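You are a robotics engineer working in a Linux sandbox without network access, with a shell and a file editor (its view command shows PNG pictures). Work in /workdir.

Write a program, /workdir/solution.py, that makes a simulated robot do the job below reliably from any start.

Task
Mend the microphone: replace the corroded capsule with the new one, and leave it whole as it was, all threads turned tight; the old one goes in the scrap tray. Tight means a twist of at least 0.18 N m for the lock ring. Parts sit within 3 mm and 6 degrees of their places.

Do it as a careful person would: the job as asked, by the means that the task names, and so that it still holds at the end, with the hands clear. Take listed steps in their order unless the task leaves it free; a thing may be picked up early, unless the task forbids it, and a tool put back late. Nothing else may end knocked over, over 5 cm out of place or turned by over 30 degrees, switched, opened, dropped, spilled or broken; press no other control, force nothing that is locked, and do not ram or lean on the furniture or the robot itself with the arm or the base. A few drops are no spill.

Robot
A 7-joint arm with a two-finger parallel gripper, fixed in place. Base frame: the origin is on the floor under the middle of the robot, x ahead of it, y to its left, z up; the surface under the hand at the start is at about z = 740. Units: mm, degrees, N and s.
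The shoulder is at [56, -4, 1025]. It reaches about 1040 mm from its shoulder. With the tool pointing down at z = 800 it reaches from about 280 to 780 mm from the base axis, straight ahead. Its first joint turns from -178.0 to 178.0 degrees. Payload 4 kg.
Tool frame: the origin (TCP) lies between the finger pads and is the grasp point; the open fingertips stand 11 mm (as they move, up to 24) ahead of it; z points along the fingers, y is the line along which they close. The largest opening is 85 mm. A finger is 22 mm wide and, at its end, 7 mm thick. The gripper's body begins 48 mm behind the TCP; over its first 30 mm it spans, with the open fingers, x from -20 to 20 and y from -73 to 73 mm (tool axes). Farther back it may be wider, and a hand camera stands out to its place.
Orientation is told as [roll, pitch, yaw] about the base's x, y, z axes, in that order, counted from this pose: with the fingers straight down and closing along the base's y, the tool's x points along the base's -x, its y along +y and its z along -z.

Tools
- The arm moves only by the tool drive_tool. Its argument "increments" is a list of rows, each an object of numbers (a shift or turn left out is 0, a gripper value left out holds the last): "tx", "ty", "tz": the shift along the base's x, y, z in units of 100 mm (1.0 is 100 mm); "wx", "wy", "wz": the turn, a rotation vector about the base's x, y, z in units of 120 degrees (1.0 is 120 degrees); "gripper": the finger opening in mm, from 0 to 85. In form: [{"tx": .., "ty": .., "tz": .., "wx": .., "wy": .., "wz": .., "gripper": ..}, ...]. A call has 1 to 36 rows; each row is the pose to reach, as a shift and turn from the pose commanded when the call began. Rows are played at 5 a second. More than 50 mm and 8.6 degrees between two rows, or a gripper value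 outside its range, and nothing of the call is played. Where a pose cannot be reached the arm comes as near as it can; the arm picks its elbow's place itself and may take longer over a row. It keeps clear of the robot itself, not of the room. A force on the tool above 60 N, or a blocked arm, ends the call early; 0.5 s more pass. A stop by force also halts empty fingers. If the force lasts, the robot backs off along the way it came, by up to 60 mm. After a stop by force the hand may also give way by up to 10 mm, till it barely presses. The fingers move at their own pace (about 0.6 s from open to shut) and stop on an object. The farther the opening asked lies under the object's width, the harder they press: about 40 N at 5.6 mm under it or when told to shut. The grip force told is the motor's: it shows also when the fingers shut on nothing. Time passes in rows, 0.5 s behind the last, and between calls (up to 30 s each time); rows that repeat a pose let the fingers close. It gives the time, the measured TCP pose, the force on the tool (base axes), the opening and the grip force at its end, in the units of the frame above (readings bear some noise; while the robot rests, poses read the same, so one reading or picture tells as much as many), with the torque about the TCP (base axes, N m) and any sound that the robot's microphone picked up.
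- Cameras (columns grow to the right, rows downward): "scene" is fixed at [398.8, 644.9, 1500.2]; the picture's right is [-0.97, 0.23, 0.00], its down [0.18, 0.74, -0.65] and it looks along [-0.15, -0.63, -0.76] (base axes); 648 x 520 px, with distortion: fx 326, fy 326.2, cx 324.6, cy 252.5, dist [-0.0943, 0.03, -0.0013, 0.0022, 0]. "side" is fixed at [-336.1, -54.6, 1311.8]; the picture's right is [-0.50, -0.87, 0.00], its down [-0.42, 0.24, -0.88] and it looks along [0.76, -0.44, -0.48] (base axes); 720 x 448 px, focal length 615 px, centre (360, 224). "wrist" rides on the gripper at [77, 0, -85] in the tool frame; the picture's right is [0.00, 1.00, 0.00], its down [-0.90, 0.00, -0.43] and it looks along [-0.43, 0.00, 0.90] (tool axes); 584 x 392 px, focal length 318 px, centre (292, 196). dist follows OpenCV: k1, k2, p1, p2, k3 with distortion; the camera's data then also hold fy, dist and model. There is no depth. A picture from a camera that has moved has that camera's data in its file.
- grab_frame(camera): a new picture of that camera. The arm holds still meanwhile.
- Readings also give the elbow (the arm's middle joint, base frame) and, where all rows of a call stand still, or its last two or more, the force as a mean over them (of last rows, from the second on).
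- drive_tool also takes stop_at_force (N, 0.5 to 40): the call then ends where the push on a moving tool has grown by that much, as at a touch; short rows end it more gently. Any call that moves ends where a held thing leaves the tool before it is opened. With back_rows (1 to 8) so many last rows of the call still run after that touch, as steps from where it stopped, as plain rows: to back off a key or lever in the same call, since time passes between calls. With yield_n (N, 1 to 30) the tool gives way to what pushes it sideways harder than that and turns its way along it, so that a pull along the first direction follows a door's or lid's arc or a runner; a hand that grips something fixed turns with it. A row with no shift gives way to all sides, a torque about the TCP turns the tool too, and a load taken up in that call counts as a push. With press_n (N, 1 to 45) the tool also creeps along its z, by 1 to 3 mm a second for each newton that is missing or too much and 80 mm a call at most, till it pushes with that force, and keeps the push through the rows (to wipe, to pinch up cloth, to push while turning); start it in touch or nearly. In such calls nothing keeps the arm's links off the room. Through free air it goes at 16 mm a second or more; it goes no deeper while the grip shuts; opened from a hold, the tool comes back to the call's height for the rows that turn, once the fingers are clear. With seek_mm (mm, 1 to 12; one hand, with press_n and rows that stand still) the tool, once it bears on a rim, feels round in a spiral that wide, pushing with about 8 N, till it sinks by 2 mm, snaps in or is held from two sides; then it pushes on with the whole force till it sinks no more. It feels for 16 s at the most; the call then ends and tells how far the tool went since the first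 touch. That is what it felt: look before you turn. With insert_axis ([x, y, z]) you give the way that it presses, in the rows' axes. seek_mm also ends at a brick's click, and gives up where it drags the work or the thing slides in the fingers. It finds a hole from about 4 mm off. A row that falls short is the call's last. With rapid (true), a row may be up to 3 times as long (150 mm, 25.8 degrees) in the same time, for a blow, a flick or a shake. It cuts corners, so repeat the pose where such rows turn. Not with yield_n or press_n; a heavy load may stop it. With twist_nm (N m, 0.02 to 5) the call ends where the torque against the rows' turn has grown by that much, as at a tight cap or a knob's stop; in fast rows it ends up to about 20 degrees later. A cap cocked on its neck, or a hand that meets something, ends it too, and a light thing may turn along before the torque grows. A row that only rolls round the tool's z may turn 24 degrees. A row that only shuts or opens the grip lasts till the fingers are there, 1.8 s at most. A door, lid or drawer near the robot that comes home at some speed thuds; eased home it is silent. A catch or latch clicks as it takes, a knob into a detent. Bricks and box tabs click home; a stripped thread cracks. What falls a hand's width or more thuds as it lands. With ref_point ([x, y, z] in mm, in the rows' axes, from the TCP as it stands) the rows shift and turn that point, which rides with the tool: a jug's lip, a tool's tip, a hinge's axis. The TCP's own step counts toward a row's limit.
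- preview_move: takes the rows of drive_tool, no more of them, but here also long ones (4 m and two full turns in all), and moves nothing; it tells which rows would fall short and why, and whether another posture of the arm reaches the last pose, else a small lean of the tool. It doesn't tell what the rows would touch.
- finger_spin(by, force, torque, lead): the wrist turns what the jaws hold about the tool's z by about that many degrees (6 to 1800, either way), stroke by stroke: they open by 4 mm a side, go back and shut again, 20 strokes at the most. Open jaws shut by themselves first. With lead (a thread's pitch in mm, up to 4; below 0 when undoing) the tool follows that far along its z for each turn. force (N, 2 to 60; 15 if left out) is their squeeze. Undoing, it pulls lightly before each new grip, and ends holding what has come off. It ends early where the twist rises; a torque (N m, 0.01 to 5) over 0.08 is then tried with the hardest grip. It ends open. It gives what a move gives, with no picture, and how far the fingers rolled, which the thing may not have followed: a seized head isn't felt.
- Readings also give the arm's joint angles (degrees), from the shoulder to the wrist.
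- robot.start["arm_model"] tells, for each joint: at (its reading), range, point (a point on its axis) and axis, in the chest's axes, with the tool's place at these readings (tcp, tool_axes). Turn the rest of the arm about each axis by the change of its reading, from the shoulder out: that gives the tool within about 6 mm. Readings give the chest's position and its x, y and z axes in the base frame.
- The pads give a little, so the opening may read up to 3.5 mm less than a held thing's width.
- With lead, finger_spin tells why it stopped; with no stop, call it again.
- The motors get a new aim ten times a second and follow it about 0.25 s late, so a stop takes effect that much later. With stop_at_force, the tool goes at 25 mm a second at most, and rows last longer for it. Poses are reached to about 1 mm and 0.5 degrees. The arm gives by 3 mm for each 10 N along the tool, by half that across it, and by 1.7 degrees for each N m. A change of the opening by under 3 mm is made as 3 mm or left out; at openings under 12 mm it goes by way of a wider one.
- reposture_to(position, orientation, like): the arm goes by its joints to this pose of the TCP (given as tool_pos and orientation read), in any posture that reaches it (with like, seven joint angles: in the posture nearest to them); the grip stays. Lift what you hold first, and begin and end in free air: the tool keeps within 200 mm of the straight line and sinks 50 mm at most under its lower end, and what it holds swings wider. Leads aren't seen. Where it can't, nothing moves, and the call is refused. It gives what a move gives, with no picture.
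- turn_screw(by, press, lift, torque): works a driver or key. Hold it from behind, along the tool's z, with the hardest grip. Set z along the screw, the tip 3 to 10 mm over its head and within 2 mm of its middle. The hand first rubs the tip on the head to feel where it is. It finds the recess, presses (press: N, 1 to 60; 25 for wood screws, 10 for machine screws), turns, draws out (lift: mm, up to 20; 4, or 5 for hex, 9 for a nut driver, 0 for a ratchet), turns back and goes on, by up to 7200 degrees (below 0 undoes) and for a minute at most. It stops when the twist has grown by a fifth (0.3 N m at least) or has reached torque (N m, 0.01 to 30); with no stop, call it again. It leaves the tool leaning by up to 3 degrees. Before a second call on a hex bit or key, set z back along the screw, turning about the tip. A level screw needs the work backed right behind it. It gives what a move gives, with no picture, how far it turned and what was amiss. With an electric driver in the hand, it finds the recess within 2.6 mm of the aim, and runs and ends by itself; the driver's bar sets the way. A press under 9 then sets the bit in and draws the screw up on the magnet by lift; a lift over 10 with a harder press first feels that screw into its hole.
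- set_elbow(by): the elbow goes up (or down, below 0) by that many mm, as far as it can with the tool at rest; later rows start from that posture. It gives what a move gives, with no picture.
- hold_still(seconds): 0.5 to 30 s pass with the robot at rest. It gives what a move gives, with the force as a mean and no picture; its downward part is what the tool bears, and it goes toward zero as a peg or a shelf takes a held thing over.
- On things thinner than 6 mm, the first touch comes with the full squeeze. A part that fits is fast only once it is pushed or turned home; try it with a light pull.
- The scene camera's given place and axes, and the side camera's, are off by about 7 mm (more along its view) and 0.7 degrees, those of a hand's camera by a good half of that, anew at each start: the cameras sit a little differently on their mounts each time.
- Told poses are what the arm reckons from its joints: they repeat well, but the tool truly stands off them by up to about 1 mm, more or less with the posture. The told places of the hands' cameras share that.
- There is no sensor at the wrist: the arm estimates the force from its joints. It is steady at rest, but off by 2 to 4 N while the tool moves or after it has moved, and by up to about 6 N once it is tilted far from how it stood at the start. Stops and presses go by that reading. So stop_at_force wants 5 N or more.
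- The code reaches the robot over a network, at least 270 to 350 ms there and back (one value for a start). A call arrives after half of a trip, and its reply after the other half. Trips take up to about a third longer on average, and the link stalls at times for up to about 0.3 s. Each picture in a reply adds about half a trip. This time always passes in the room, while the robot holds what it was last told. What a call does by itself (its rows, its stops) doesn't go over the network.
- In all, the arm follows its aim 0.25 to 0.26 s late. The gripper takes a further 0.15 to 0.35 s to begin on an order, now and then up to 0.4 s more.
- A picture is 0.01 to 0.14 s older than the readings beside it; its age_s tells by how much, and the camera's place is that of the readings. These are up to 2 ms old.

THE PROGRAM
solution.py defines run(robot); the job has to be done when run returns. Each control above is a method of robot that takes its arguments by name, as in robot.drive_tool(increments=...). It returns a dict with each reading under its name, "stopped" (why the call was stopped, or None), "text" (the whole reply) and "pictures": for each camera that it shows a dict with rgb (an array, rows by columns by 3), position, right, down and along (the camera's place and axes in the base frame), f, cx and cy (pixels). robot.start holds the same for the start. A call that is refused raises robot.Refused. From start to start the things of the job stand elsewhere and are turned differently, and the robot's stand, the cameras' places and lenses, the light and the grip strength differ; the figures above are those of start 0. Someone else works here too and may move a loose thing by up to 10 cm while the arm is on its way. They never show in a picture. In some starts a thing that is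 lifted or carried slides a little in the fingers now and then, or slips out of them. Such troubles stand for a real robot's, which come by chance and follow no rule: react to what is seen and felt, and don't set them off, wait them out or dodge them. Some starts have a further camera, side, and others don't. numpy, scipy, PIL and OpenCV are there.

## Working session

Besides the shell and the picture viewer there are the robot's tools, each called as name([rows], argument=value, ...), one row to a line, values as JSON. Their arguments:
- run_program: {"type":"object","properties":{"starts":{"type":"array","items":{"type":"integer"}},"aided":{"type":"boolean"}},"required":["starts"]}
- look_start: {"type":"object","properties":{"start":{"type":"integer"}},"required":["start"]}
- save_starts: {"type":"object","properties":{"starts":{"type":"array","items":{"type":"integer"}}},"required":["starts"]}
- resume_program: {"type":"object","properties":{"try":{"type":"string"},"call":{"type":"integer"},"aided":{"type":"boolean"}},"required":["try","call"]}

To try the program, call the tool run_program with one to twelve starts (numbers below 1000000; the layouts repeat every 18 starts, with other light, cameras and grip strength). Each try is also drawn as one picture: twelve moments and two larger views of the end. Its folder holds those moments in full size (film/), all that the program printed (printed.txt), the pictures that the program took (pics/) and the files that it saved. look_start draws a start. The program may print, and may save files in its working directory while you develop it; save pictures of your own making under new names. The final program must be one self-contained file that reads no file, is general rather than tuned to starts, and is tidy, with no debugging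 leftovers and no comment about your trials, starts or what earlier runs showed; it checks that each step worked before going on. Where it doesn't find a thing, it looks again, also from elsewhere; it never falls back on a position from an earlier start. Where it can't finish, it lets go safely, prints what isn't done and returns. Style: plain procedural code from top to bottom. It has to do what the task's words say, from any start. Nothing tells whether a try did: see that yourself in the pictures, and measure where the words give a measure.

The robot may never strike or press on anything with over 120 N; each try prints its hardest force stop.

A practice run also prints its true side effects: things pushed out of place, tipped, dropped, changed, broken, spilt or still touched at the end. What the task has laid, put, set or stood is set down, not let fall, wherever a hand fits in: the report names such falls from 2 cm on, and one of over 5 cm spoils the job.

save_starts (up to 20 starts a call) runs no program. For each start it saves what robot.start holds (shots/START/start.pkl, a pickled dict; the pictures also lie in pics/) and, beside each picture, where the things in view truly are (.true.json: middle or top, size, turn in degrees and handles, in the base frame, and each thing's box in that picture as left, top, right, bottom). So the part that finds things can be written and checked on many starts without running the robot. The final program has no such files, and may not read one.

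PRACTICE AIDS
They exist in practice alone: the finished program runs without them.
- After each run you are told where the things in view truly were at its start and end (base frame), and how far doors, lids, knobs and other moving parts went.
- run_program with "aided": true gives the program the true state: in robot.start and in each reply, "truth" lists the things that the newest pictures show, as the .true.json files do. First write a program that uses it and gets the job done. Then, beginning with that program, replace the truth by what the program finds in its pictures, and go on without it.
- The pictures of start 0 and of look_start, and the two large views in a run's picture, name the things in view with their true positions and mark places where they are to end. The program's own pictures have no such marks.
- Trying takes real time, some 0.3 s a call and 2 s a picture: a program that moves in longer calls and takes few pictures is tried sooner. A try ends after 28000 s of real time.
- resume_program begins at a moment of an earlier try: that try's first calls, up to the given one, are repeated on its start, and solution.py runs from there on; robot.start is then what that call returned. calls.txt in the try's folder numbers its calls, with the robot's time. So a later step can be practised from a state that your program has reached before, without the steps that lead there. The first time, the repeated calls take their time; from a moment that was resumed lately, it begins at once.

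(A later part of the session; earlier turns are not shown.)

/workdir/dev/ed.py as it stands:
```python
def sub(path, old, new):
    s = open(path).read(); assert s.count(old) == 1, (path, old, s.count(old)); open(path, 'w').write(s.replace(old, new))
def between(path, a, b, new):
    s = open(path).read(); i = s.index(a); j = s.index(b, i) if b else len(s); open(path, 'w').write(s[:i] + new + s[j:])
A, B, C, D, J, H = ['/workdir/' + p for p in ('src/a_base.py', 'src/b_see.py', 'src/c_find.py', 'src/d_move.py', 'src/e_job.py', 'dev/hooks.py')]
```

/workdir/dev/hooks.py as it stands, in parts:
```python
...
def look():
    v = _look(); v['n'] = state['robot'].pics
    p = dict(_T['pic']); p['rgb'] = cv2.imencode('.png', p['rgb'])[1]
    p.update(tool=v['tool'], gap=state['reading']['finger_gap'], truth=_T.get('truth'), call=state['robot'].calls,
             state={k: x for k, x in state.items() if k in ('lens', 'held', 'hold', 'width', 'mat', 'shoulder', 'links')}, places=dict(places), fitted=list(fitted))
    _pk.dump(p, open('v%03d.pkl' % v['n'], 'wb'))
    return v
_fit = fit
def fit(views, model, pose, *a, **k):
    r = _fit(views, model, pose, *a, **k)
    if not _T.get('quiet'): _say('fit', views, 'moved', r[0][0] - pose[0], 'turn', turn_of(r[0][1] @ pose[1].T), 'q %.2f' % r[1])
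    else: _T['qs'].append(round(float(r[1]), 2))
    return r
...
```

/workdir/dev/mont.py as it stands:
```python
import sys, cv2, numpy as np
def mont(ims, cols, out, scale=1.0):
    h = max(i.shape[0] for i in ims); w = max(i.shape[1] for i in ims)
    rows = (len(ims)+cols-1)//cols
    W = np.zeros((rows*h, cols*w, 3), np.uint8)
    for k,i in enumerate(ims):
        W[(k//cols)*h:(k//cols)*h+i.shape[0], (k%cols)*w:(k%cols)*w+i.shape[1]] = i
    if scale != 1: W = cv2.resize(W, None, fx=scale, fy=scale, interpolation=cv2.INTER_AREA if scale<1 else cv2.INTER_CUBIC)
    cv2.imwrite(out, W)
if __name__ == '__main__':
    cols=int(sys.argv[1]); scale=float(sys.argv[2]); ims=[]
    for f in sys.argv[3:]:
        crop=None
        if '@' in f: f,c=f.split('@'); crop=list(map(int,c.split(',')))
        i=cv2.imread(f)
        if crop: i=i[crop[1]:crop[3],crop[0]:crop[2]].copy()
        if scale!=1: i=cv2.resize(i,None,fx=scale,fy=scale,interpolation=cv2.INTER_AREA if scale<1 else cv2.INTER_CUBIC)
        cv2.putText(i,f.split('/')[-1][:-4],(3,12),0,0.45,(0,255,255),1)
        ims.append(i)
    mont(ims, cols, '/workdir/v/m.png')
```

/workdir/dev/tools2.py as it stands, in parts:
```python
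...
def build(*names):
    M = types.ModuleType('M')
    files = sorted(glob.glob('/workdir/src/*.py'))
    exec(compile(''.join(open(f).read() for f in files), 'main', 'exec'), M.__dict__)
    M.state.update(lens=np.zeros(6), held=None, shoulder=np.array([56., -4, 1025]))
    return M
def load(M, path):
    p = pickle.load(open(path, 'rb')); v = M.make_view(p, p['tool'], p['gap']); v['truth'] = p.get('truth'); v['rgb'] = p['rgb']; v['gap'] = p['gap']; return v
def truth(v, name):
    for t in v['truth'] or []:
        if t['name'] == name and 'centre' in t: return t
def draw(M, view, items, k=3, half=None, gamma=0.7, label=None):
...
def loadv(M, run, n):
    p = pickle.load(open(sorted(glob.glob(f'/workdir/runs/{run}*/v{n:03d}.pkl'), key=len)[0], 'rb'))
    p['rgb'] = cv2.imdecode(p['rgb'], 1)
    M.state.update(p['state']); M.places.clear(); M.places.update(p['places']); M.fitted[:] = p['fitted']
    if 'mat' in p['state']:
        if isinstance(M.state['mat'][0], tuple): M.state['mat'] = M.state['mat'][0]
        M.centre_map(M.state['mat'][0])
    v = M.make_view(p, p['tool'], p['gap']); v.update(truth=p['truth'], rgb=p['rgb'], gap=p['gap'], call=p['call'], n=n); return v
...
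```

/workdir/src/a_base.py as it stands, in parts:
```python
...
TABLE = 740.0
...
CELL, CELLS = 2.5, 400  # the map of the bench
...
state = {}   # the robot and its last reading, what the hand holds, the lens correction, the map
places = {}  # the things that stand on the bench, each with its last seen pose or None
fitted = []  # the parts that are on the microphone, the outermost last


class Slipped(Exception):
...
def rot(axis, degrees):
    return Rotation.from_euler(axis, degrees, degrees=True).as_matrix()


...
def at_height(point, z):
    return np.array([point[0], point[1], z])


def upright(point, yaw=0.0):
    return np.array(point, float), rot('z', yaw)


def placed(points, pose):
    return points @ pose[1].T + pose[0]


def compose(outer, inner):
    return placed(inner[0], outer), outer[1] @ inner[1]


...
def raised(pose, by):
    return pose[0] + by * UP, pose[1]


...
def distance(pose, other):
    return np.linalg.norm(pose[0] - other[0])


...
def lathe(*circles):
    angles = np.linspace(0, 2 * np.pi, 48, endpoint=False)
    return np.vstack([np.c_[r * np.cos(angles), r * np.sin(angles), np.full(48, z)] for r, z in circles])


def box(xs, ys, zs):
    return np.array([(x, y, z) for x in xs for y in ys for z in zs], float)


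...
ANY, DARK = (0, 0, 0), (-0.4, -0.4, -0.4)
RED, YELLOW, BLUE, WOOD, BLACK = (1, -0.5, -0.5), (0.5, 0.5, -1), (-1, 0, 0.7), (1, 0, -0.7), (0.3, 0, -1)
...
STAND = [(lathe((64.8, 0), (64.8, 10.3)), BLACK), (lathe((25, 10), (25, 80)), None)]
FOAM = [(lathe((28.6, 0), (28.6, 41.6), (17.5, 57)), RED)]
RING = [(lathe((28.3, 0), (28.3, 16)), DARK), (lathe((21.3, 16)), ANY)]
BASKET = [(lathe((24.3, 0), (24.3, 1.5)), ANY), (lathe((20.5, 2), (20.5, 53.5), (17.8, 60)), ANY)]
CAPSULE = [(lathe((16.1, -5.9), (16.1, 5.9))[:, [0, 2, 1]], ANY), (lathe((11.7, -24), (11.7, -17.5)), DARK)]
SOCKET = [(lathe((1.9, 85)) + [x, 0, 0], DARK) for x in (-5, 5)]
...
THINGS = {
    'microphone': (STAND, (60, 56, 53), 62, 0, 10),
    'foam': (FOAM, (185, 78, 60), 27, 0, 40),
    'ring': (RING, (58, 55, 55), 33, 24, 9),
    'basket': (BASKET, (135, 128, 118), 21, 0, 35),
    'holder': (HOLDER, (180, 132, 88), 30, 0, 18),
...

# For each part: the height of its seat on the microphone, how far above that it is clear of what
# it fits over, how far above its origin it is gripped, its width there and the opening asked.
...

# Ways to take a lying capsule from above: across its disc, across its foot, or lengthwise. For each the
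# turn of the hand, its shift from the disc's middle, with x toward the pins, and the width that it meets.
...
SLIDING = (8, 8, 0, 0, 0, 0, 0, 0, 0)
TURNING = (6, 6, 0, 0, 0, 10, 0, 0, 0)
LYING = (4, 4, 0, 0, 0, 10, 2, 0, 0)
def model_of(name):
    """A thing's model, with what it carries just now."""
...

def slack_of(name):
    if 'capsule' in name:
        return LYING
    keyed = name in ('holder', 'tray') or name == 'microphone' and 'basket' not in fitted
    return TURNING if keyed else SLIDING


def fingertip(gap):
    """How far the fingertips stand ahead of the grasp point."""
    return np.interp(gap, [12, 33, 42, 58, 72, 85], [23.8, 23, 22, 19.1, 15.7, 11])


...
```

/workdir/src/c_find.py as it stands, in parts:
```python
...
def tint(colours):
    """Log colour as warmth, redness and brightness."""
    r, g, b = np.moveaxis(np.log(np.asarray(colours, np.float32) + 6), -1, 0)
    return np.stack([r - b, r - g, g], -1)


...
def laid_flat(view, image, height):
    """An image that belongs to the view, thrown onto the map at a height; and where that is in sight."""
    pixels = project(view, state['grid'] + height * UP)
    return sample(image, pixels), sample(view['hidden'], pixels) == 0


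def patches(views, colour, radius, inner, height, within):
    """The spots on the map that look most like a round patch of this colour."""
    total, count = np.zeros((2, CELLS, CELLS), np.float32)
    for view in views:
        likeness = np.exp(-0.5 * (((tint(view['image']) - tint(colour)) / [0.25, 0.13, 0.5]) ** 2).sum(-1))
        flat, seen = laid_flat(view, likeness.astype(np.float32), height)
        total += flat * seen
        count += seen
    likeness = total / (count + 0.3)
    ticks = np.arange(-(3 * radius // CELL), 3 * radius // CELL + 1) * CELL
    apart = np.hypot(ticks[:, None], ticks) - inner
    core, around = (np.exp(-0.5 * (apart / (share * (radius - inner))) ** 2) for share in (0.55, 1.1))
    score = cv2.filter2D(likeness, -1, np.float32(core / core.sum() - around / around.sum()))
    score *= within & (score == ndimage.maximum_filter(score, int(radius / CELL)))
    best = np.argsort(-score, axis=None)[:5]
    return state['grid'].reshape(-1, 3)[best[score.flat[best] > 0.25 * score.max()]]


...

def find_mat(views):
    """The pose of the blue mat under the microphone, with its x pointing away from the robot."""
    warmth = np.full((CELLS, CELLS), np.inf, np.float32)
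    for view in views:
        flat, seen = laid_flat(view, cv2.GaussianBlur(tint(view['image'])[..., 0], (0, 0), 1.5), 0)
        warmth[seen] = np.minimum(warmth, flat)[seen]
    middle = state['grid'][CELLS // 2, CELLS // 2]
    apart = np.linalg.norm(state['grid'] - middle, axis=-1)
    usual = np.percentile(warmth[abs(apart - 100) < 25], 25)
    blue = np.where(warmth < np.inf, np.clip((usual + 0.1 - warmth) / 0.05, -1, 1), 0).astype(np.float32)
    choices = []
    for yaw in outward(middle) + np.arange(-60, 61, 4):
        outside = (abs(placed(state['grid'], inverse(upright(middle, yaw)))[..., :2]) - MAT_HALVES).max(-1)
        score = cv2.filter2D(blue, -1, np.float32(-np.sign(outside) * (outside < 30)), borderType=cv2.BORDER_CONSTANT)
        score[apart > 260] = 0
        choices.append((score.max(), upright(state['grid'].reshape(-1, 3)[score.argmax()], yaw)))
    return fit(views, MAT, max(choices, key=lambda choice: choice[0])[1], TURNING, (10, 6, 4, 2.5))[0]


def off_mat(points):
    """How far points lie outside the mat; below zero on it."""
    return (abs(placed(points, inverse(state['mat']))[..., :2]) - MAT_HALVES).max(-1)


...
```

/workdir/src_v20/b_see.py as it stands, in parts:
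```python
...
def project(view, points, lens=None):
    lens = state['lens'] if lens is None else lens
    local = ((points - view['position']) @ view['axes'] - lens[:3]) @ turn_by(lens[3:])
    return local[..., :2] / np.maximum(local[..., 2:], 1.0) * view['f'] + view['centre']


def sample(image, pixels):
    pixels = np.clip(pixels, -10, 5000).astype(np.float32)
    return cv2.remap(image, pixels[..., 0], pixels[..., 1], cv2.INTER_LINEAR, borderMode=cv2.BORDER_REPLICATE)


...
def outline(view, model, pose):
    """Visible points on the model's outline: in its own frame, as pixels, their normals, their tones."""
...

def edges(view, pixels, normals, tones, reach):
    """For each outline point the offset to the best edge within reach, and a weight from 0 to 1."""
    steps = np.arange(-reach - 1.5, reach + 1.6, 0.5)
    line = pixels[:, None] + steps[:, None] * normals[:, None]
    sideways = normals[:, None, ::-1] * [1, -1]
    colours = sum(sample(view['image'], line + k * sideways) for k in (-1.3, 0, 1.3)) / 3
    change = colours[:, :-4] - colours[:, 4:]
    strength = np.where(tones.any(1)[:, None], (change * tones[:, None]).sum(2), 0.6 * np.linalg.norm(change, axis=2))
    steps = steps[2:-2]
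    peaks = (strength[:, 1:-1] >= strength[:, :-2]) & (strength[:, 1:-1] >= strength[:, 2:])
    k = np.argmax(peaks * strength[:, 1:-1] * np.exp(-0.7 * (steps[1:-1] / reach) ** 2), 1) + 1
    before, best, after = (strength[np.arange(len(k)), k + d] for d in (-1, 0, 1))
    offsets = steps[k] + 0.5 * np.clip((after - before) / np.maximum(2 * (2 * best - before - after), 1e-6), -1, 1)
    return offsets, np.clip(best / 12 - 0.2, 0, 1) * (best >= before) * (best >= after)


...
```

```bash
cd /workdir && sed -i 's/| cut -c1-${4:-200} | sed .*/| sed "s\/stopped in row [0-9]*: the force.*\/STOP\/; s\/; the commanded pose.*\/\/; s\/drive_tool \/\/; s\/^ *\/\/; s\/ \\[\\] \/ \/" | cut -c1-${4:-200}/' lg.sh && cat lg.sh && ./lg.sh 021_start28 1 400 170 | grep -n "unscrew" | head; ./lg.sh 021_start28 1 400 170 | sed -n '/> unscrew/,/> set_down/p';  ./lg.sh 021_start30 1 400 170 | sed -n '/> unscrew/,/> take_off basket/p' | grep -v "locate\|survey\|best_of"; ./lg.sh 021_start30 1 400 190 | sed -n '/> put_back ring/,/> put_back foam/p'
```

```text
#!/bin/bash
# lg.sh run from to
grep -v "^ *fit (v.*q 0.[6-9]" $(ls -d runs/$1* | head -1)/log.txt | sed -n "${2:-1},${3:-999}p" | sed "s/stopped in row [0-9]*: the force.*/STOP/; s/; the commanded pose.*//; s/drive_tool //; s/^ *//; s/ \[\] / /" | cut -c1-${4:-200}
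84:> unscrew #135 t296
> unscrew #135 t296
#136 {} t 296.40 [245.9, -548.5, 835.9] F [-0.6, 3.2, 11.0] Mz 0.03 gap 57.20 44.00 
#137 {} t 299.10 [246.1, -548.3, 836.1] F [-3.8, 3.7, 10.7] Mz -0.10 gap 57.20 44.20 
#139 finger_spin {'by': -1800, 'force': 30, 'lead': -1} t 374.80 [245.7, -548.3, 838.7] F [-0.6, 0.7, -1.0] Mz -0.18 gap 71.20 0.10 ['fingers rolled: -850.0'] 
#140 finger_spin {'by': -1800, 'force': 30, 'lead': -1} t 394.20 [245.6, -548.6, 844.7] F [0.3, -1.5, -1.2] Mz -0.10 gap 57.20 0.50 ['fingers rolled: -180.0'] it has come
!! MOVED microphone #141 [ 246. -548.  783.] -> T [241.0, -549.0, 783.0] y46.0 t0 tool <[ 243.2 -548.7  849.5] yaw 5.0 tilt 0.3>
!! SLID ring #141 in tool [-0.4 -0.3 16. ] -> [-1.1  0.2 22.5] T [242.0, -549.0, 827.0] y59.0 t0 tool <[ 243.2 -548.7  849.5] yaw 5.0 tilt 0.3> gap 57.20
!! MOVED basket #141 [ 246. -548.  850.] -> T [241.0, -549.0, 850.0] y31.0 t0 tool <[ 243.2 -548.7  849.5] yaw 5.0 tilt 0.3>
#141 finger_spin {'by': -1800, 'force': 30, 'lead': -1} t 454.00 [243.2, -548.7, 849.5] F [0.4, 1.3, -0.7] Mz -0.12 gap 57.20 41.80 ['fingers rolled: -249.0'] it has come
> set_down <[ 154.6 -416.8  764. ] yaw -77.2 tilt 0.0> 79 #142 t458
> unscrew #81 t175
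#82 {} t 176.30 [124.9, -526.8, 836.2] F [-1.2, 3.7, 12.9] Mz 0.01 gap 57.10 47.30 
#83 {} t 179.00 [125.4, -526.4, 836.4] F [-2.2, 4.3, 12.6] Mz -0.05 gap 57.10 47.70 
#85 finger_spin {'by': -1800, 'force': 30, 'lead': -1} t 254.00 [124.5, -525.2, 839.8] F [-1.1, 1.8, 0.2] Mz -0.07 gap 71.30 0.10 ['fingers rolled: -860.0'] 
#86 finger_spin {'by': -1800, 'force': 30, 'lead': -1} t 273.30 [124.7, -526.3, 845.1] F [-1.8, 0.4, -2.8] Mz -0.08 gap 56.80 47.50 ['fingers rolled: -180.0'] it has come
!! SLID ring #87 in tool [-0.8 -0.2 16.2] -> [ 1.1 -0.2 87.3] T [125.0, -526.0, 823.0] y-163.0 t0 tool <[ 125.3 -526.1  910.3] yaw 117.7 tilt 0.6> gap 12.50
#87 {'stop_at_force': 10} t 276.80 [125.3, -526.1, 910.3] F [-0.5, 0.5, -0.6] Mz -0.04 gap 12.50 2.60 stopped in row 3: the held thing left the tool
#88 hold_still {'seconds': 1} t 278.70 [125.2, -526.4, 910.3] F [-0.6, 0.8, -0.6] Mz 0.00 gap 0.00 38.20 
> find_lost #88 t279
search ring None [0.27, 0.23, 0.23, 0.22, 0.2] T [125.0, -526.0, 823.0] y-163.0 t0
< find_lost None ['microphone', 'holder', 'tray', 'new capsule', 'foam'] ['old capsule', 'basket', 'ring']
> take_off ring #96 t297
< descend -0.10
< close_on True hold <[ 0.1  0.  24. ] yaw -83.0 tilt 0.0> world <[ 125.2 -526.7  812.1] yaw -0.1 tilt 0.2> T [125.0, -526.0, 823.0] y-163.0 t0 gap 56.80 46.90
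> unscrew #108 t320
#109 {} t 321.30 [125.1, -526.7, 836.1] F [-1.3, 3.6, 11.3] Mz 0.00 gap 56.80 47.20 
!! SLID ring #110 in tool [-0.7  0.1 13.1] -> [-0.9 -0.1  8.3] T [124.0, -527.0, 823.0] y-130.0 t0 tool <[ 124.8 -527.4  831.3] yaw -24.1 tilt 0.4> gap 57.80
#112 finger_spin {'by': -1800, 'force': 30, 'lead': -1} t 333.90 [125.1, -526.9, 841.3] F [-1.4, 0.6, -1.7] Mz -0.21 gap 57.80 48.30 ['fingers rolled: -140.0'] it has com
> set_down <[  24.8 -437.7  764. ] yaw -94.6 tilt 0.0> 79 #113 t338
!! SLID ring #115 in tool [-0.9 -0.1  8.3] -> [-0.7 -0.2  6. ] T [25.0, -437.0, 788.0] y164.0 t0 tool <[  24.8 -437.7  794. ] yaw -94.4 tilt 0.2> gap 56.80
#117 {'stop_at_force': 7} t 351.70 [24.6, -437.8, 759.6] F [-1.0, 0.4, 1.1] Mz 0.06 gap 56.80 46.30 STOP
< descend -4.40
< take_off True
> take_off basket #119 t355
> put_back ring #198 t522
> locate ring #198 t522
< locate (v53) <[  25.6 -438.   740. ] yaw -11.4 tilt 0.0> T [25.0, -437.0, 748.0] y164.0 t0
< best_of (15, <[  25.6 -438.   764. ] yaw -94.5 tilt 0.0>)
< descend -0.30
< close_on True hold <[ 0.1  0.  24. ] yaw -83.1 tilt 0.0> world <[  25.4 -437.5  740. ] yaw -11.3 tilt 0.1> T [25.0, -437.0, 748.0] y164.0 t0 gap 56.80 47.80
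> hover ring #205 t537
!! SLID ring #206 in tool [-0.3  0.5 16. ] -> [ 1.2  0.2 10.7] T [125.0, -529.0, 921.0] y175.0 t0 tool <[ 125.1 -527.8  931.7] yaw -83.3 tilt 0.3> gap 56.80
< measure_hold None hold <[ 1.5 -0.4 19.1] yaw -83.1 tilt 0.4> world <[ 125.5 -529.3  912.6] yaw -0.2 tilt 0.5> T [125.0, -528.0, 921.0] y175.0 t0
< hover <[ 125.3 -527.   836. ] yaw -83.1 tilt 0.0>
#209 {'stop_at_force': 7} t 547.10 [124.9, -526.0, 837.0] F [-1.1, 0.5, 0.1] Mz 0.00 gap 56.80 47.10 STOP
< descend 1.03
> screw_tight #211 t550
#212 finger_spin {'by': 900, 'force': 20, 'lead': 1, 'torque': 0.25} t 614.30 [125.0, -526.4, 838.5] F [-1.0, 1.0, -1.3] Mz 0.02 gap 71.30 0.00 ['fingers rolled: 900.0'] 
#213 finger_spin {'by': 900, 'force': 20, 'lead': 1, 'torque': 0.25} t 641.50 [125.1, -526.4, 838.0] F [-1.9, 1.5, -1.8] Mz -0.02 gap 71.00 0.00 ['fingers rolled: 164.0'] the twist at the wr
#216 {'twist_nm': 0.3} t 646.10 [125.0, -526.4, 838.1] F [-1.8, 1.2, -1.0] Mz 0.08 gap 58.10 47.80 stopped in row 3: the torque grew by the amount asked
#217 {} t 647.20 [125.1, -526.3, 838.1] F [-2.2, -0.5, -9.4] Mz -0.18 gap 58.10 47.60 
> off_seat ring #219 t651
> locate microphone True #219 t651
< locate (v56, v57) <[ 125.5 -527.1  740. ] yaw 29.6 tilt 0.0> T [125.0, -526.0, 783.0] y-153.0 t0
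< off_seat (1.27, 0.60) T [125.0, -526.0, 820.0] y162.0 t0
< put_back True
> put_back foam #224 t662
```

```bash
cd /workdir && ./lg.sh 021_start29 1 400 170 | sed -n '/> put_back basket/,$p' | head -24; ./lg.sh 021_start18 1 400 170 | sed -n '/> put_back basket/,$p' | head -24; ./lg.sh 021_start28 1 400 170 | sed -n '20,44p'; cd dev; cat > t21.py <<'E'
from tools2 import *
M=build(); ims=[]
for run,ns in (('021_start29',(47,48,49)),('021_start18',(46,47,48))):
    for n in ns:
        v=loadv(M,run,n); ims.append(draw(M,v,[],1,label=f'{run} {n}'))
mont(ims,3,'/workdir/v/m.png')
E
python t21.py
```

```text
> put_back basket #169 t455
> locate basket #169 t455
< locate (v44) <[ 546.9 -100.9  740. ] yaw 23.4 tilt 0.0> T [547.0, -101.0, 770.0] y-110.0 t0
< best_of (15, <[ 546.9 -100.9  786. ] yaw -11.7 tilt 0.0>)
!! MOVED basket #172 [ 547. -101.  770.] -> T [558.0, -39.0, 770.0] y-110.0 t0 tool <[ 547.1 -101.1  830.2] yaw -11.8 tilt 0.0>
fit (v45) moved [-0.4  0.1  0. ] turn [0. 0. 0.] q 0.00
< put_back False
> put_back basket #173 t463
> locate basket #173 t463
fit (v46) moved [1.1 4.5 0. ] turn [0. 0. 0.] q 0.00
search basket None [0.32, 0.28, 0.22, 0.21, 0.2] T [558.0, -39.0, 770.0] y-110.0 t0
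fit (v47, v48) moved [1.  0.2 0. ] turn [0. 0. 0.] q 0.04
search basket None [0.26, 0.26, 0.26, 0.26, 0.21] T [558.0, -39.0, 770.0] y-110.0 t0
fit (v49, v50) moved [-4.3  0.9  0. ] turn [0. 0. 0.] q 0.03
> survey 1.00 #185 t487
fit (v51, v52, v53) moved [2.8 1.7 0. ] turn [0. 0. 0.] q 0.07
search basket None [0.35, 0.29, 0.27, 0.26, 0.24] T [558.0, -39.0, 770.0] y-110.0 t0
fit (v54, v55) moved [-1.2  0.6  0. ] turn [0. 0. 0.] q 0.03
search basket None [0.27, 0.27, 0.26, 0.21, 0.19] T [558.0, -39.0, 770.0] y-110.0 t0
fit (v56, v57) moved [-0.3  0.1  0. ] turn [0. 0. 0.] q 0.03
> survey 1.70 #202 t523
fit (v58, v59, v60) moved [ 0.  -0.2  0. ] turn [0. 0. 0.] q 0.00
search basket None [0.28, 0.28, 0.21, 0.21, 0.18] 
fit (v61, v62) moved [-2.4  1.4  0. ] turn [0. 0. 0.] q 0.03
> put_back basket #171 t461
> locate basket #171 t461
< locate (v44) <[ 106.5 -336.4  740. ] yaw -15.6 tilt 0.0> T [106.0, -337.0, 770.0] y177.0 t0
< best_of (15, <[ 106.5 -336.4  786. ] yaw -82.1 tilt 0.0>)
< descend -0.30
< close_on True hold <[ 0.1  0.  46. ] yaw -66.5 tilt 0.0> world <[ 106.3 -336.5  739.9] yaw -15.6 tilt 0.2> T [106.0, -336.0, 770.0] y177.0 t0 gap 40.90 41.00
> hover basket #178 t474
!! SLID basket #179 in tool [-0.4  0.3 15.9] -> [ -2.9  37.3 168.5] T [68.0, -340.0, 767.0] y43.0 t104 tool <[ 105.7 -336.1  935.4] yaw -82.0 tilt 0.5> gap 16.70
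#179 {} t 475.50 [105.7, -336.1, 935.4] F [0.2, -1.3, 0.7] Mz -0.09 gap 16.70 2.60 stopped in row 4: the held thing left the tool
!! SLID basket #180 in tool [ -2.9  37.3 168.5] -> [ -3.9  22.4 172.2] T [83.0, -337.0, 763.0] y77.0 t94 tool <[ 105.8 -336.3  935.2] yaw -82.1 tilt 0.5> gap 0.00
#180 hold_still {'seconds': 1} t 477.30 [105.8, -336.3, 935.2] F [0.3, -2.0, 0.4] Mz -0.18 gap 0.00 32.70 
> find_lost #180 t477
> survey #181 t479
search basket None [0.41, 0.39, 0.31, 0.29, 0.29] T [83.0, -337.0, 763.0] y77.0 t94
< find_lost None ['microphone', 'holder', 'tray', 'foam', 'ring', 'basket'] ['new capsule']
> put_back basket #187 t489
> locate basket #187 t489
> survey 1.00 #187 t489
search basket None [0.45, 0.39, 0.2, 0.2, 0.2] T [83.0, -337.0, 763.0] y77.0 t94
> survey 1.70 #193 t498
search basket None [0.44, 0.44, 0.26, 0.25, 0.16] T [83.0, -337.0, 763.0] y77.0 t94
> survey 0.30 #199 t510
search basket None [0.42, 0.37, 0.27, 0.26, 0.26] T [83.0, -337.0, 763.0] y77.0 t94
Traceback (most recent call last):
> locate new capsule True #43 t95
< locate (v16, v17) <[ 174.1 -438.2  749. ] yaw 114.5 tilt 77.7> T [166.0, -441.0, 750.0] y114.0 t100
> locate holder #48 t104
< locate (v18) <[ 120.6 -525.4  740. ] yaw -0.1 tilt 0.0> T [120.0, -525.0, 749.0] y-180.0 t0
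< best_of (-5.4922495, <[ 120.6 -525.4  782. ] yaw -50.0 tilt 0.0>)
fit (v19) moved [0.9 1.2 0. ] turn [-0.  -0.   1.4] q 0.57
< descend -0.02
< close_on True hold <[-6.5  0.  18.3] yaw 90.0 tilt 47.3> world <[ 174.8 -436.7  749. ] yaw 115.9 tilt 77.7> T [166.0, -441.0, 750.0] y115.0 t100 gap 33.20 43.50
!! SLID new capsule #57 in tool [-0.1 -0.  25.7] -> [-263.3  118.1   43.5] T [298.0, -246.0, 751.0] y96.0 t100 tool <[ 184.6 -432.4  944.9] yaw -154.1 tilt 37.2> gap 0.00
#57 {} t 124.20 [184.6, -432.4, 944.9] F [-1.5, -0.5, -0.9] Mz 0.03 gap 0.00 34.80 ['heard: thud'] stopped in row 8: the held thing left the tool
!! SLID new capsule #58 in tool [-263.3  118.1   43.5] -> [-265.2  123.9   43.2] T [297.0, -240.0, 750.0] y85.0 t100 tool <[ 184.6 -432.3  944.8] yaw -154.1 tilt 37.2> ga
#58 hold_still {'seconds': 1} t 126.00 [184.6, -432.3, 944.8] F [-1.2, -0.6, -0.8] Mz 0.02 gap 0.00 35.30 
> find_lost #58 t126
> survey #59 t131
search new capsule <[ 306.8 -240.8  749. ] yaw 84.7 tilt 80.6> [0.67, 0.58, 0.36, 0.34, 0.34] T [297.0, -240.0, 750.0] y85.0 t100
< find_lost None ['microphone', 'holder', 'tray', 'new capsule'] ['old capsule', 'basket', 'ring', 'foam']
> stand_up new capsule #65 t141
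> locate new capsule True #65 t141
< locate (v23, v24) <[ 306.2 -240.9  749. ] yaw 84.8 tilt 79.7> T [297.0, -240.0, 750.0] y85.0 t100
< best_of (17.12, <[ 308.2 -241.1  767.3] yaw -5.2 tilt 10.0>, 46, 33)
fit (v25) moved [ 0.9 -0.6  0. ] turn [ 0.   0.  -1.1] q 0.59
< descend -0.06
< close_on True hold <[ 1.1 -0.  18.4] yaw -90.0 tilt 89.8> world <[ 307.3 -241.3  749.4] yaw 83.9 tilt 79.7> T [297.0, -240.0, 750.0] y85.0 t100 gap 33.20 44.50
< best_of (27.27, <[ 114.6 -416.8  749. ] yaw 84.8 tilt 79.7>)
> set_down <[ 116.7 -417.   767.3] yaw -5.1 tilt 10.0> 46 #75 t164
```

View /workdir/v/m.png

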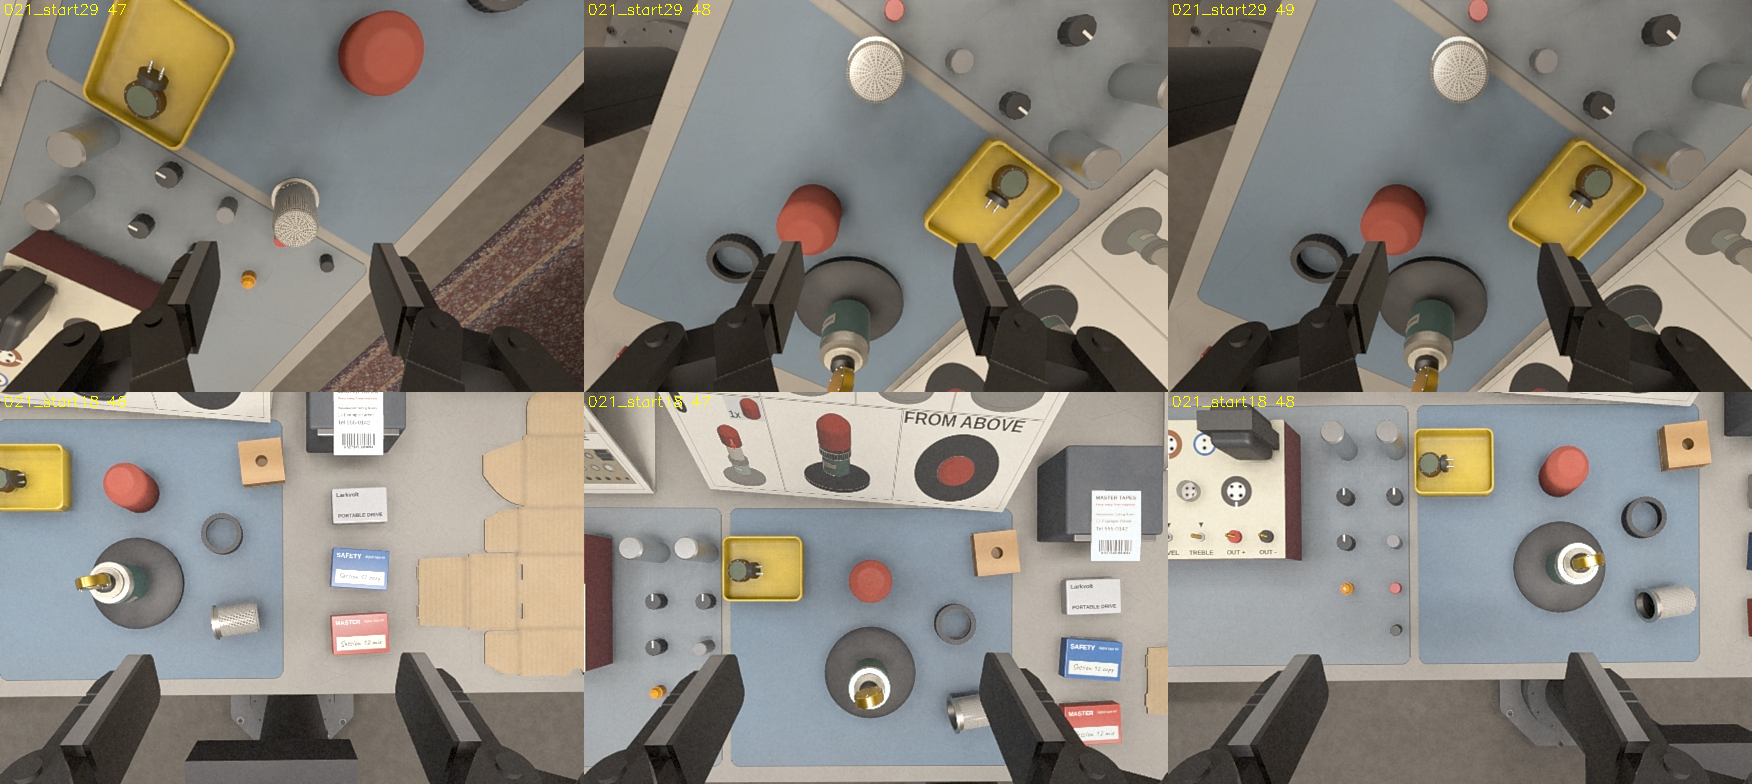

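```bash
cd /workdir
cd dev && cat > t22.py <<'E'
from tools2 import *
import os
M=build(); sets=[]
for d in sorted(glob.glob('/workdir/runs/02[01]*')):
    run=os.path.basename(d); last=None; group=[]
    for f in sorted(glob.glob(d+'/v*.pkl')):
        p=pickle.load(open(f,'rb')); n=int(f[-7:-4])
        t=next((t for t in p['truth'] or [] if t['name']=='mesh basket' and 'centre' in t),None)
        if t and t['centre'][2]<775 and p['tool'][0][2]>930 and not p['state']['held']: group.append((n,p['tool'][0][2]>1000,t['centre']))
    sets.append((run,group))
pickle.dump(sets,open('basket.pkl','wb'))
for run,g in sets: print(run,[(n,int(h)) for n,h,c in g][:14])
E
python t22.py
```

```text
020_start1 [(42, 0), (45, 0), (50, 0)]
020_start11 []
020_start4 [(39, 0), (42, 0), (47, 0)]
020_start5 []
020_start7 [(39, 0), (42, 0), (47, 0)]
020_start8 [(36, 0), (39, 0), (44, 0)]
021_start18 [(39, 0), (44, 0), (46, 1), (47, 1), (48, 1), (49, 1), (50, 1), (51, 1), (52, 1), (53, 1), (54, 1), (55, 1), (56, 1), (57, 1)]
021_start20 [(36, 0), (39, 0), (44, 0), (46, 0), (47, 0), (48, 0)]
021_start22 [(36, 0), (39, 0), (44, 0)]
021_start23 [(36, 0), (39, 0), (44, 0)]
021_start24 [(36, 0), (39, 0), (44, 0)]
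021_start27 [(36, 0), (39, 0), (44, 0)]
021_start28 [(46, 0), (49, 0), (54, 0)]
021_start29 [(36, 0), (44, 0), (46, 0), (47, 0), (48, 0), (49, 0), (50, 0), (51, 1), (52, 1), (53, 1), (54, 0), (55, 0), (56, 0), (57, 0)]
021_start30 [(40, 0), (43, 0), (48, 0)]
021_start31 [(36, 0), (39, 0), (44, 0)]
021_start32 [(33, 0), (36, 0), (41, 0)]
021_start33 [(33, 0), (36, 0), (41, 0)]
```

```bash
cd /workdir/dev && cat > t23.py <<'E'
from tools2 import *
from scipy import ndimage
M=build(); sets=dict(pickle.load(open('basket.pkl','rb')))
cases=[(r,[g[-1][0]] if len(g)==3 else [g[2][0]]) for r,g in sets.items() if g and r not in('021_start29','021_start18')]
cases+=[('021_start29',x) for x in ([46],[47,48],[51,52,53],[61,62])]+[('021_start18',x) for x in ([46,47,48],[49,50,51],[52,53,54])]
def tex(view,kind):
    g=np.log(view['image'].mean(2)+10)
    if kind==0: return 1
    if kind==1:
        s=np.hypot(cv2.Sobel(g,-1,1,0),cv2.Sobel(g,-1,0,1))/8
        return np.clip(cv2.GaussianBlur(np.minimum(s,.06),(0,0),3)/.03,0,1)**2
    if kind==2:
        s=np.abs(g-cv2.GaussianBlur(g,(0,0),2))
        return np.clip(cv2.GaussianBlur(np.minimum(s,.05),(0,0),3)/.025,0,1)**2
def run(views,kind,col,sig,c):
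    total,count=np.zeros((2,400,400),np.float32)
    for view in views:
        l=np.exp(-0.5*(((M.tint(view['image'])-M.tint(col))/sig)**2).sum(-1))*tex(view,kind)
        flat,seen=M.laid_flat(view,l.astype(np.float32),30); total+=flat*seen; count+=seen
    l=total/(count+.3); r=21
    score=cv2.GaussianBlur(l,(0,0),.55*r/2.5)-cv2.GaussianBlur(l,(0,0),1.1*r/2.5)
    score*=(M.off_mat(M.state['grid'])<160)&(score==ndimage.maximum_filter(score,8))
    best=np.argsort(-score,axis=None)[:40]; P=M.state['grid'].reshape(-1,3)[best]
    d=np.linalg.norm(P[:,:2]-c[:2],axis=1); k=np.flatnonzero(d<14)
    return '%d/%.0f'%(k[0],d[k[0]]) if len(k) else '-'
for r,ns in cases:
    vs=[loadv(M,r,n) for n in ns]; c=np.array(next(t for t in (truth(v,'mesh basket') for v in vs) if t)['centre'])
    print(r,ns,*['%6s'%run(vs,k,col,sig,c) for k,col,sig in ((0,(135,128,118),[.25,.13,.5]),(1,(135,128,118),[.25,.13,.5]),(2,(135,128,118),[.25,.13,.5]),(1,(160,152,140),[.25,.13,.7]),(2,(160,152,140),[.25,.13,.7]))])
E
python t23.py
```

```text
020_start1 [50]   20/6      -   7/11   2/12    4/8
020_start4 [47]    6/9    0/7    0/8    0/8    0/9
020_start7 [47]      -      -      -      -   0/12
020_start8 [44]    9/6    0/6    0/6    0/3    0/4
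021_start20 [44]    6/4    1/6    1/4    0/4    0/5
021_start22 [44]  17/13      -      -   0/12   0/12
021_start23 [44]   13/2   0/12   0/10   0/11    0/7
021_start24 [44]   11/6    0/7    0/5    0/5    0/6
021_start27 [44]  10/10    0/5   0/11    0/6   0/11
021_start28 [54]      -      -      -      -   0/13
021_start30 [48]   9/12      -      -      -      -
021_start31 [44]  12/12      -   2/11      -    0/8
021_start32 [41]      -      -      -      -      -
021_start33 [41]  14/13   3/14   3/11   0/14    0/8
021_start29 [46]      -   0/14   0/14      -   0/14
021_start29 [47, 48]   31/9   0/11   0/11   0/11   0/11
021_start29 [51, 52, 53]      -      -      -      -      -
021_start29 [61, 62]   28/7   0/11    0/8   0/11   0/11
021_start18 [46, 47, 48]    0/3   0/12      -   0/10      -
021_start18 [49, 50, 51]    0/3   0/10   0/12   0/10   0/12
021_start18 [52, 53, 54]    0/7   0/10      -    0/5   0/10
```

```bash
cd /workdir && cp -r src src_v21 && cd dev && python - <<'E'
from ed import *
sub(A, '''FOAM = [(lathe((28.6, 0), (28.6, 41.6), (17.5, 57)), RED)]
RING = [(lathe((28.3, 0), (28.3, 16)), DARK), (lathe((21.3, 16)), ANY)]
BASKET = [(lathe((24.3, 0), (24.3, 1.5)), ANY), (lathe((20.5, 2), (20.5, 53.5), (17.8, 60)), ANY)]
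''', '''FOAM = [(lathe((28.6, -26), (28.6, 15.6), (17.5, 31)), RED)]
RING = [(lathe((28.3, -8), (28.3, 8)), DARK), (lathe((21.3, 8)), ANY)]
BASKET = [(lathe((24.3, -30), (24.3, -28.5)), ANY), (lathe((20.5, -28), (20.5, 23.5), (17.8, 30)), ANY)]
''')
sub(A, "'basket': (BASKET, (135, 128, 118), 21, 0, 35),", "'basket': (BASKET, (160, 152, 140), 21, 0, 40),")
between(A, '# For each part: the height of its seat', '# Ways to take a lying', '''# For each part: the height of its middle on the microphone, how far above that it is clear of what it
# fits over, how far above its middle it is gripped, its width there and across, and the opening asked.
SEAT = {'old capsule': 110, 'new capsule': 110, 'basket': 110, 'ring': 80, 'foam': 120}
ENTRY = {'old capsule': 10, 'new capsule': 10, 'basket': 47, 'ring': 68, 'foam': 46}
GRIP = {'old capsule': 10, 'new capsule': 10, 'basket': 16, 'ring': 16, 'foam': 6}
WIDTH = {'old capsule': 12, 'new capsule': 12, 'basket': 41, 'ring': 57, 'foam': 57}
ACROSS = {'old capsule': 33, 'new capsule': 33, 'basket': 41, 'ring': 57, 'foam': 57}
SQUEEZE = {'old capsule': 0, 'new capsule': 0, 'basket': 0, 'ring': 0, 'foam': 50}

# The tilt of a part's axis and the height of its middle when it stands, lies, or stands on its head.
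# The new capsule stands in its holder only.
RESTS = {
    'old capsule': (None, (100, 9)),
    'new capsule': ((0, 42), (100, 9)),
    'basket': ((0, 30), (94, 22.2), (180, 30)),
    'ring': ((0, 8), (90, 28.3), (180, 8)),
    'foam': ((0, 26), (90, 28.6), (180, 31)),
}
STANDS, LIES, ON_ITS_HEAD = range(3)

''')
between(A, 'def slack_of', 'def fingertip', '''def rest_of(pose):
    return STANDS if pose[1][2, 2] > 0.7 else LIES if pose[1][2, 2] > -0.7 else ON_ITS_HEAD


def resting(name, rest, spot, yaw):
    tilt, height = RESTS[name][rest]
    return at_height(spot, TABLE + height), rot('xz', (tilt, yaw))


def slack_of(name, pose):
    if rest_of(pose) == LIES or 'capsule' in name:
        return LYING
    keyed = name in ('holder', 'tray') or name == 'microphone' and 'basket' not in fitted
    return TURNING if keyed else SLIDING


''')
sub(B, '''def edges(view, pixels, normals, tones, reach):''', '''def edge_strength(change, tones):
    return np.where(tones.any(-1), (change * tones).sum(-1), 0.6 * np.linalg.norm(change, axis=-1))


def edges(view, pixels, normals, tones, reach):''')
sub(B, '''    change = colours[:, :-4] - colours[:, 4:]
    strength = np.where(tones.any(1)[:, None], (change * tones[:, None]).sum(2), 0.6 * np.linalg.norm(change, axis=2))
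''', '''    strength = edge_strength(colours[:, :-4] - colours[:, 4:], tones[:, None])
''')
sub(B, '''def fit(views''', '''def best_shift(views, model, pose, reach):
    """Slide a pose over the bench to where its outline meets the most edges; give a score and that pose."""
    steps = np.arange(-reach, reach + 1, 2.5)
    shifts = box(steps, steps, (0,))
    total, count = np.zeros(len(shifts)), 5
    for view in views:
        spots, _, normals, tones = outline(view, model, pose)
        if len(spots):
            pixels = project(view, placed(spots, pose) + shifts[:, None])
            change = sample(view['image'], pixels - 1.7 * normals) - sample(view['image'], pixels + 1.7 * normals)
            total += np.clip(edge_strength(change, tones) / 25, 0, 1).sum(1)
            count += len(spots)
    return total.max() / count, (pose[0] + shifts[total.argmax()], pose[1])


def fit(views''')
between(C, 'def patches', 'def find_mat', '''def roughness(view):
    logs = np.log(view['image'].mean(2) + 10)
    fine = np.minimum(abs(logs - cv2.GaussianBlur(logs, (0, 0), 2)), 0.05)
    return np.minimum(cv2.GaussianBlur(fine, (0, 0), 3) / 0.025, 1) ** 2


def patches(views, name, within):
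    """The spots on the map that look most like a round patch of a thing's colour, and of mesh for the basket."""
    _, colour, radius, inner, height = THINGS[name]
    total, count = np.zeros((2, CELLS, CELLS), np.float32)
    for view in views:
        spread = [0.25, 0.13, 0.7 if name == 'basket' else 0.5]
        likeness = np.exp(-0.5 * (((tint(view['image']) - tint(colour)) / spread) ** 2).sum(-1))
        flat, seen = laid_flat(view, np.float32(likeness * (roughness(view) if name == 'basket' else 1)), height)
        total += flat * seen
        count += seen
    ticks = np.arange(-(3 * radius // CELL), 3 * radius // CELL + 1) * CELL
    apart = np.hypot(ticks[:, None], ticks) - inner
    core, around = (np.exp(-0.5 * (apart / (share * (radius - inner))) ** 2) for share in (0.55, 1.1))
    score = cv2.filter2D(total / (count + 0.3), -1, np.float32(core / core.sum() - around / around.sum()))
    score *= within & (score == ndimage.maximum_filter(score, int(radius / CELL)))
    best = np.argsort(-score, axis=None)[:8]
    return state['grid'].reshape(-1, 3)[best[score.flat[best] > 0.2 * score.max()]]


def resting_poses(name, spot):
    """The ways in which a thing may rest at a spot."""
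    if name not in RESTS:
        return [upright(spot, yaw) for yaw in range(0, 1 if name == 'microphone' else 180, 10)]
    poses = [resting(name, LIES, spot, yaw) for yaw in range(0, 360, 12)]
    if 'capsule' not in name:
        return [resting(name, STANDS, spot, 0)] + ([resting(name, ON_ITS_HEAD, spot, 0)] + poses) * (name in fallen)
    if name == 'new capsule' and places['holder'] and distance(upright(spot), places['holder']) < 20:
        return poses + [resting(name, STANDS, spot, yaw) for yaw in range(0, 180, 12)]
    return poses


def search(views, name, within=True):
    """The pose in which a thing rests on the bench, or None."""
    model, best, quality = model_of(name), None, 0.48
    spots = list(patches(views, name, within))
    if name == 'new capsule' and places['holder']:
        spots.append(places['holder'][0])
    for spot in spots:
        reach = 7.5 if 'capsule' in name else 25
        guesses = [best_shift(views, model, pose, reach) for pose in resting_poses(name, spot)]
        for _, pose in sorted(guesses, key=lambda guess: -guess[0])[:6 if name in fallen else 3]:
            pose, found = fit(views, model, pose, slack_of(name, pose), (6, 4, 2.5))
            if found > quality:
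                best, quality = pose, found
    return best


''')
sub(A, '''fitted = []  # the parts that are on the microphone, the outermost last
''', '''fitted = []  # the parts that are on the microphone, the outermost last
fallen = []  # the parts that have fallen and may rest in any way
''')
s = open('tools2.py').read()
s = s.replace("    if 'mat' in p['state']:", """    if run[:3] <= '021':
        for k, dz in (('foam', 26), ('ring', 8), ('basket', 30)):
            if M.places.get(k): M.places[k] = M.raised(M.places[k], dz)
            if M.state['held'] == k: M.state['hold'] = M.compose(M.state['hold'], M.upright([0, 0, dz]))
    M.fallen[:] = p.get('fallen', [])
    if 'mat' in p['state']:""")
open('tools2.py', 'w').write(s)
sub(H, "fitted=list(fitted))", "fitted=list(fitted), fallen=list(fallen))")
E
cat > t24.py <<'E'
from tools2 import *
import time,os
from multiprocessing import Pool
cv2.setNumThreads(1)
M=build(); N={'microphone':'studio microphone','holder':'capsule holder','tray':'scrap tray','new capsule':'capsule','old capsule':'corroded capsule','foam':'foam windshield','ring':'lock ring','basket':'mesh basket'}
def one(c):
    r,ns,name,fallen=c
    vs=[loadv(M,r,n) for n in ns]; t=next((t for t in (truth(v,N[name]) for v in vs) if t),None)
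    M.fallen[:]=[name]*fallen
    if name=='new capsule' and not M.places['holder']: M.places['holder']=M.search(vs,'holder',M.off_mat(M.state['grid'])<160)
    qs=[]; f=M.fit
    def fit(*a,**k):
        x=f(*a,**k); qs.append((x[1],x[0])); return x
    M.fit=fit; t0=time.time(); p=M.search(vs,name,M.off_mat(M.state['grid'])<160); M.fit=f
    if not p: return f'{r[9:]}:NONE{max(q for q,_ in qs):.2f}'
    other=max([q for q,x in qs if M.distance(x,p)>25]+[0]); alt=max([q for q,x in qs if M.distance(x,p)<25 and x[1][:,2]@p[1][:,2]<.8]+[0])
    d=np.linalg.norm(p[0][:2]-t['centre'][:2]) if t else -1
    return f'{r[9:]}:{d:.0f}r{M.rest_of(p)} {max(q for q,_ in qs):.2f}/{other:.2f}/{alt:.2f}'
if __name__=='__main__':
    sets=dict(pickle.load(open('basket.pkl','rb'))); runs=list(sets)
    cases=[(r,[g[2][0]]) for r,g in sets.items() if g and r not in('021_start29','021_start18')]
    cases+=[('021_start29',x) for x in ([46],[47,48],[51,52,53],[61,62])]+[('021_start18',x) for x in ([46,47,48],[49,50,51],[52,53,54])]
    with Pool(8) as P:
        for fallen in (0,1):
            t0=time.time(); print('basket',fallen,*P.map(one,[(r,ns,'basket',fallen) for r,ns in cases]),round(time.time()-t0),sep=' | ')
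        for name in ('holder','tray','new capsule'):
            t0=time.time(); print(name,*P.map(one,[(r,(10,11,12),name,0) for r in runs]),round(time.time()-t0),sep=' | ')
E
nproc; OMP_NUM_THREADS=1 python t24.py
```

```text
2
basket | 0 | 1:1r0 0.75/0.35/0.00 | 4:2r0 0.78/0.34/0.00 | 7:1r0 0.77/0.39/0.00 | 8:1r0 0.77/0.39/0.00 | 20:1r0 0.77/0.32/0.00 | 22:0r0 0.79/0.34/0.00 | 23:1r0 0.78/0.27/0.00 | 24:0r0 0.78/0.44/0.00 | 27:1r0 0.77/0.41/0.00 | 28:0r0 0.75/0.35/0.00 | 30:1r0 0.79/0.32/0.00 | 31:2r0 0.78/0.41/0.00 | 32:0r0 0.77/0.38/0.00 | 33:0r0 0.78/0.27/0.00 | 29:1r0 0.79/0.33/0.00 | 29:0r0 0.69/0.36/0.00 | 29:492r0 0.49/0.40/0.00 | 29:1r0 0.68/0.38/0.00 | 18:NONE0.45 | 18:NONE0.44 | 18:NONE0.46 | 3
basket | 1 | 1:1r0 0.75/0.63/0.42 | 4:2r0 0.78/0.39/0.39 | 7:1r0 0.77/0.48/0.40 | 8:1r0 0.77/0.57/0.37 | 20:1r0 0.77/0.50/0.41 | 22:0r0 0.79/0.45/0.41 | 23:1r0 0.78/0.50/0.41 | 24:0r0 0.78/0.49/0.43 | 27:1r0 0.77/0.48/0.41 | 28:0r0 0.75/0.50/0.40 | 30:1r0 0.79/0.42/0.42 | 31:2r0 0.78/0.44/0.43 | 32:0r0 0.77/0.45/0.44 | 33:0r0 0.78/0.57/0.40 | 29:1r0 0.79/0.36/0.48 | 29:0r0 0.69/0.51/0.38 | 29:500r1 0.59/0.51/0.57 | 29:1r0 0.68/0.51/0.37 | 18:2r1 0.69/0.50/0.62 | 18:2r1 0.70/0.53/0.63 | 18:1r1 0.70/0.50/0.69 | 20
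holder | 1:1r0 0.91/0.41/0.00 | 11:2r0 0.79/0.40/0.00 | 4:3r0 0.92/0.37/0.00 | 5:2r0 0.89/0.39/0.00 | 7:1r0 0.85/0.37/0.00 | 8:0r0 0.92/0.39/0.00 | 18:1r0 0.95/0.34/0.00 | 20:2r0 0.89/0.42/0.00 | 22:1r0 0.91/0.38/0.00 | 23:2r0 0.90/0.35/0.00 | 24:1r0 0.84/0.43/0.00 | 27:1r0 0.94/0.40/0.00 | 28:1r0 0.94/0.34/0.00 | 29:0r0 0.93/0.41/0.00 | 30:1r0 0.91/0.34/0.00 | 31:2r0 0.92/0.33/0.00 | 32:1r0 0.94/0.43/0.00 | 33:1r0 0.70/0.40/0.00 | 5
tray | 1:0r0 0.75/0.00/0.00 | 11:2r0 0.66/0.00/0.00 | 4:3r0 0.73/0.00/0.00 | 5:2r0 0.64/0.00/0.00 | 7:2r0 0.71/0.00/0.00 | 8:1r0 0.73/0.00/0.00 | 18:1r0 0.71/0.00/0.00 | 20:1r0 0.75/0.00/0.00 | 22:1r0 0.67/0.00/0.00 | 23:2r0 0.66/0.00/0.00 | 24:1r0 0.74/0.00/0.00 | 27:2r0 0.72/0.00/0.00 | 28:1r0 0.75/0.25/0.00 | 29:1r0 0.76/0.00/0.00 | 30:0r0 0.67/0.00/0.00 | 31:0r0 0.72/0.00/0.00 | 32:1r0 0.66/0.00/0.00 | 33:1r0 0.69/0.00/0.00 | 3
new capsule | 1:8r1 0.74/0.35/0.00 | 11:8r1 0.68/0.35/0.00 | 4:11r1 0.74/0.35/0.00 | 5:7r1 0.70/0.36/0.00 | 7:9r1 0.68/0.40/0.55 | 8:9r1 0.75/0.36/0.53 | 18:8r1 0.78/0.37/0.00 | 20:9r1 0.70/0.36/0.00 | 22:10r1 0.71/0.37/0.00 | 23:9r1 0.68/0.35/0.00 | 24:10r1 0.66/0.43/0.00 | 27:9r1 0.79/0.35/0.00 | 28:8r1 0.72/0.38/0.00 | 29:9r1 0.75/0.39/0.00 | 30:9r1 0.70/0.36/0.00 | 31:8r1 0.66/0.35/0.00 | 32:9r1 0.79/0.37/0.00 | 33:10r1 0.65/0.36/0.00 | 15
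```

```bash
cd /workdir/dev && cat > t21.py <<'E'
from tools2 import *
M=build(); ims=[]
for run,ns in (('021_start29',(51,52,53)),('021_start18',(52,53,54))):
    vs=[loadv(M,run,n) for n in ns]; M.fallen[:]=['basket']; w=M.off_mat(M.state['grid'])<160
    print(M.patches(vs,'basket',w)[:,:2].round().tolist())
    p=M.search(vs,'basket',w)
    for v in vs: ims.append(draw(M,v,[(M.BASKET,p)],1,label=f'{run} {v["n"]}'))
mont(ims,3,'/workdir/v/m.png')
E
python t21.py
```

```text
[[664.0, -6.0], [902.0, -226.0], [774.0, -86.0], [532.0, -416.0], [564.0, -386.0], [212.0, -413.0], [769.0, -371.0], [232.0, -398.0]]
[[98.0, -337.0], [63.0, -339.0], [488.0, -742.0], [175.0, -744.0], [445.0, -422.0], [233.0, -622.0], [448.0, -304.0], [138.0, -617.0]]
```

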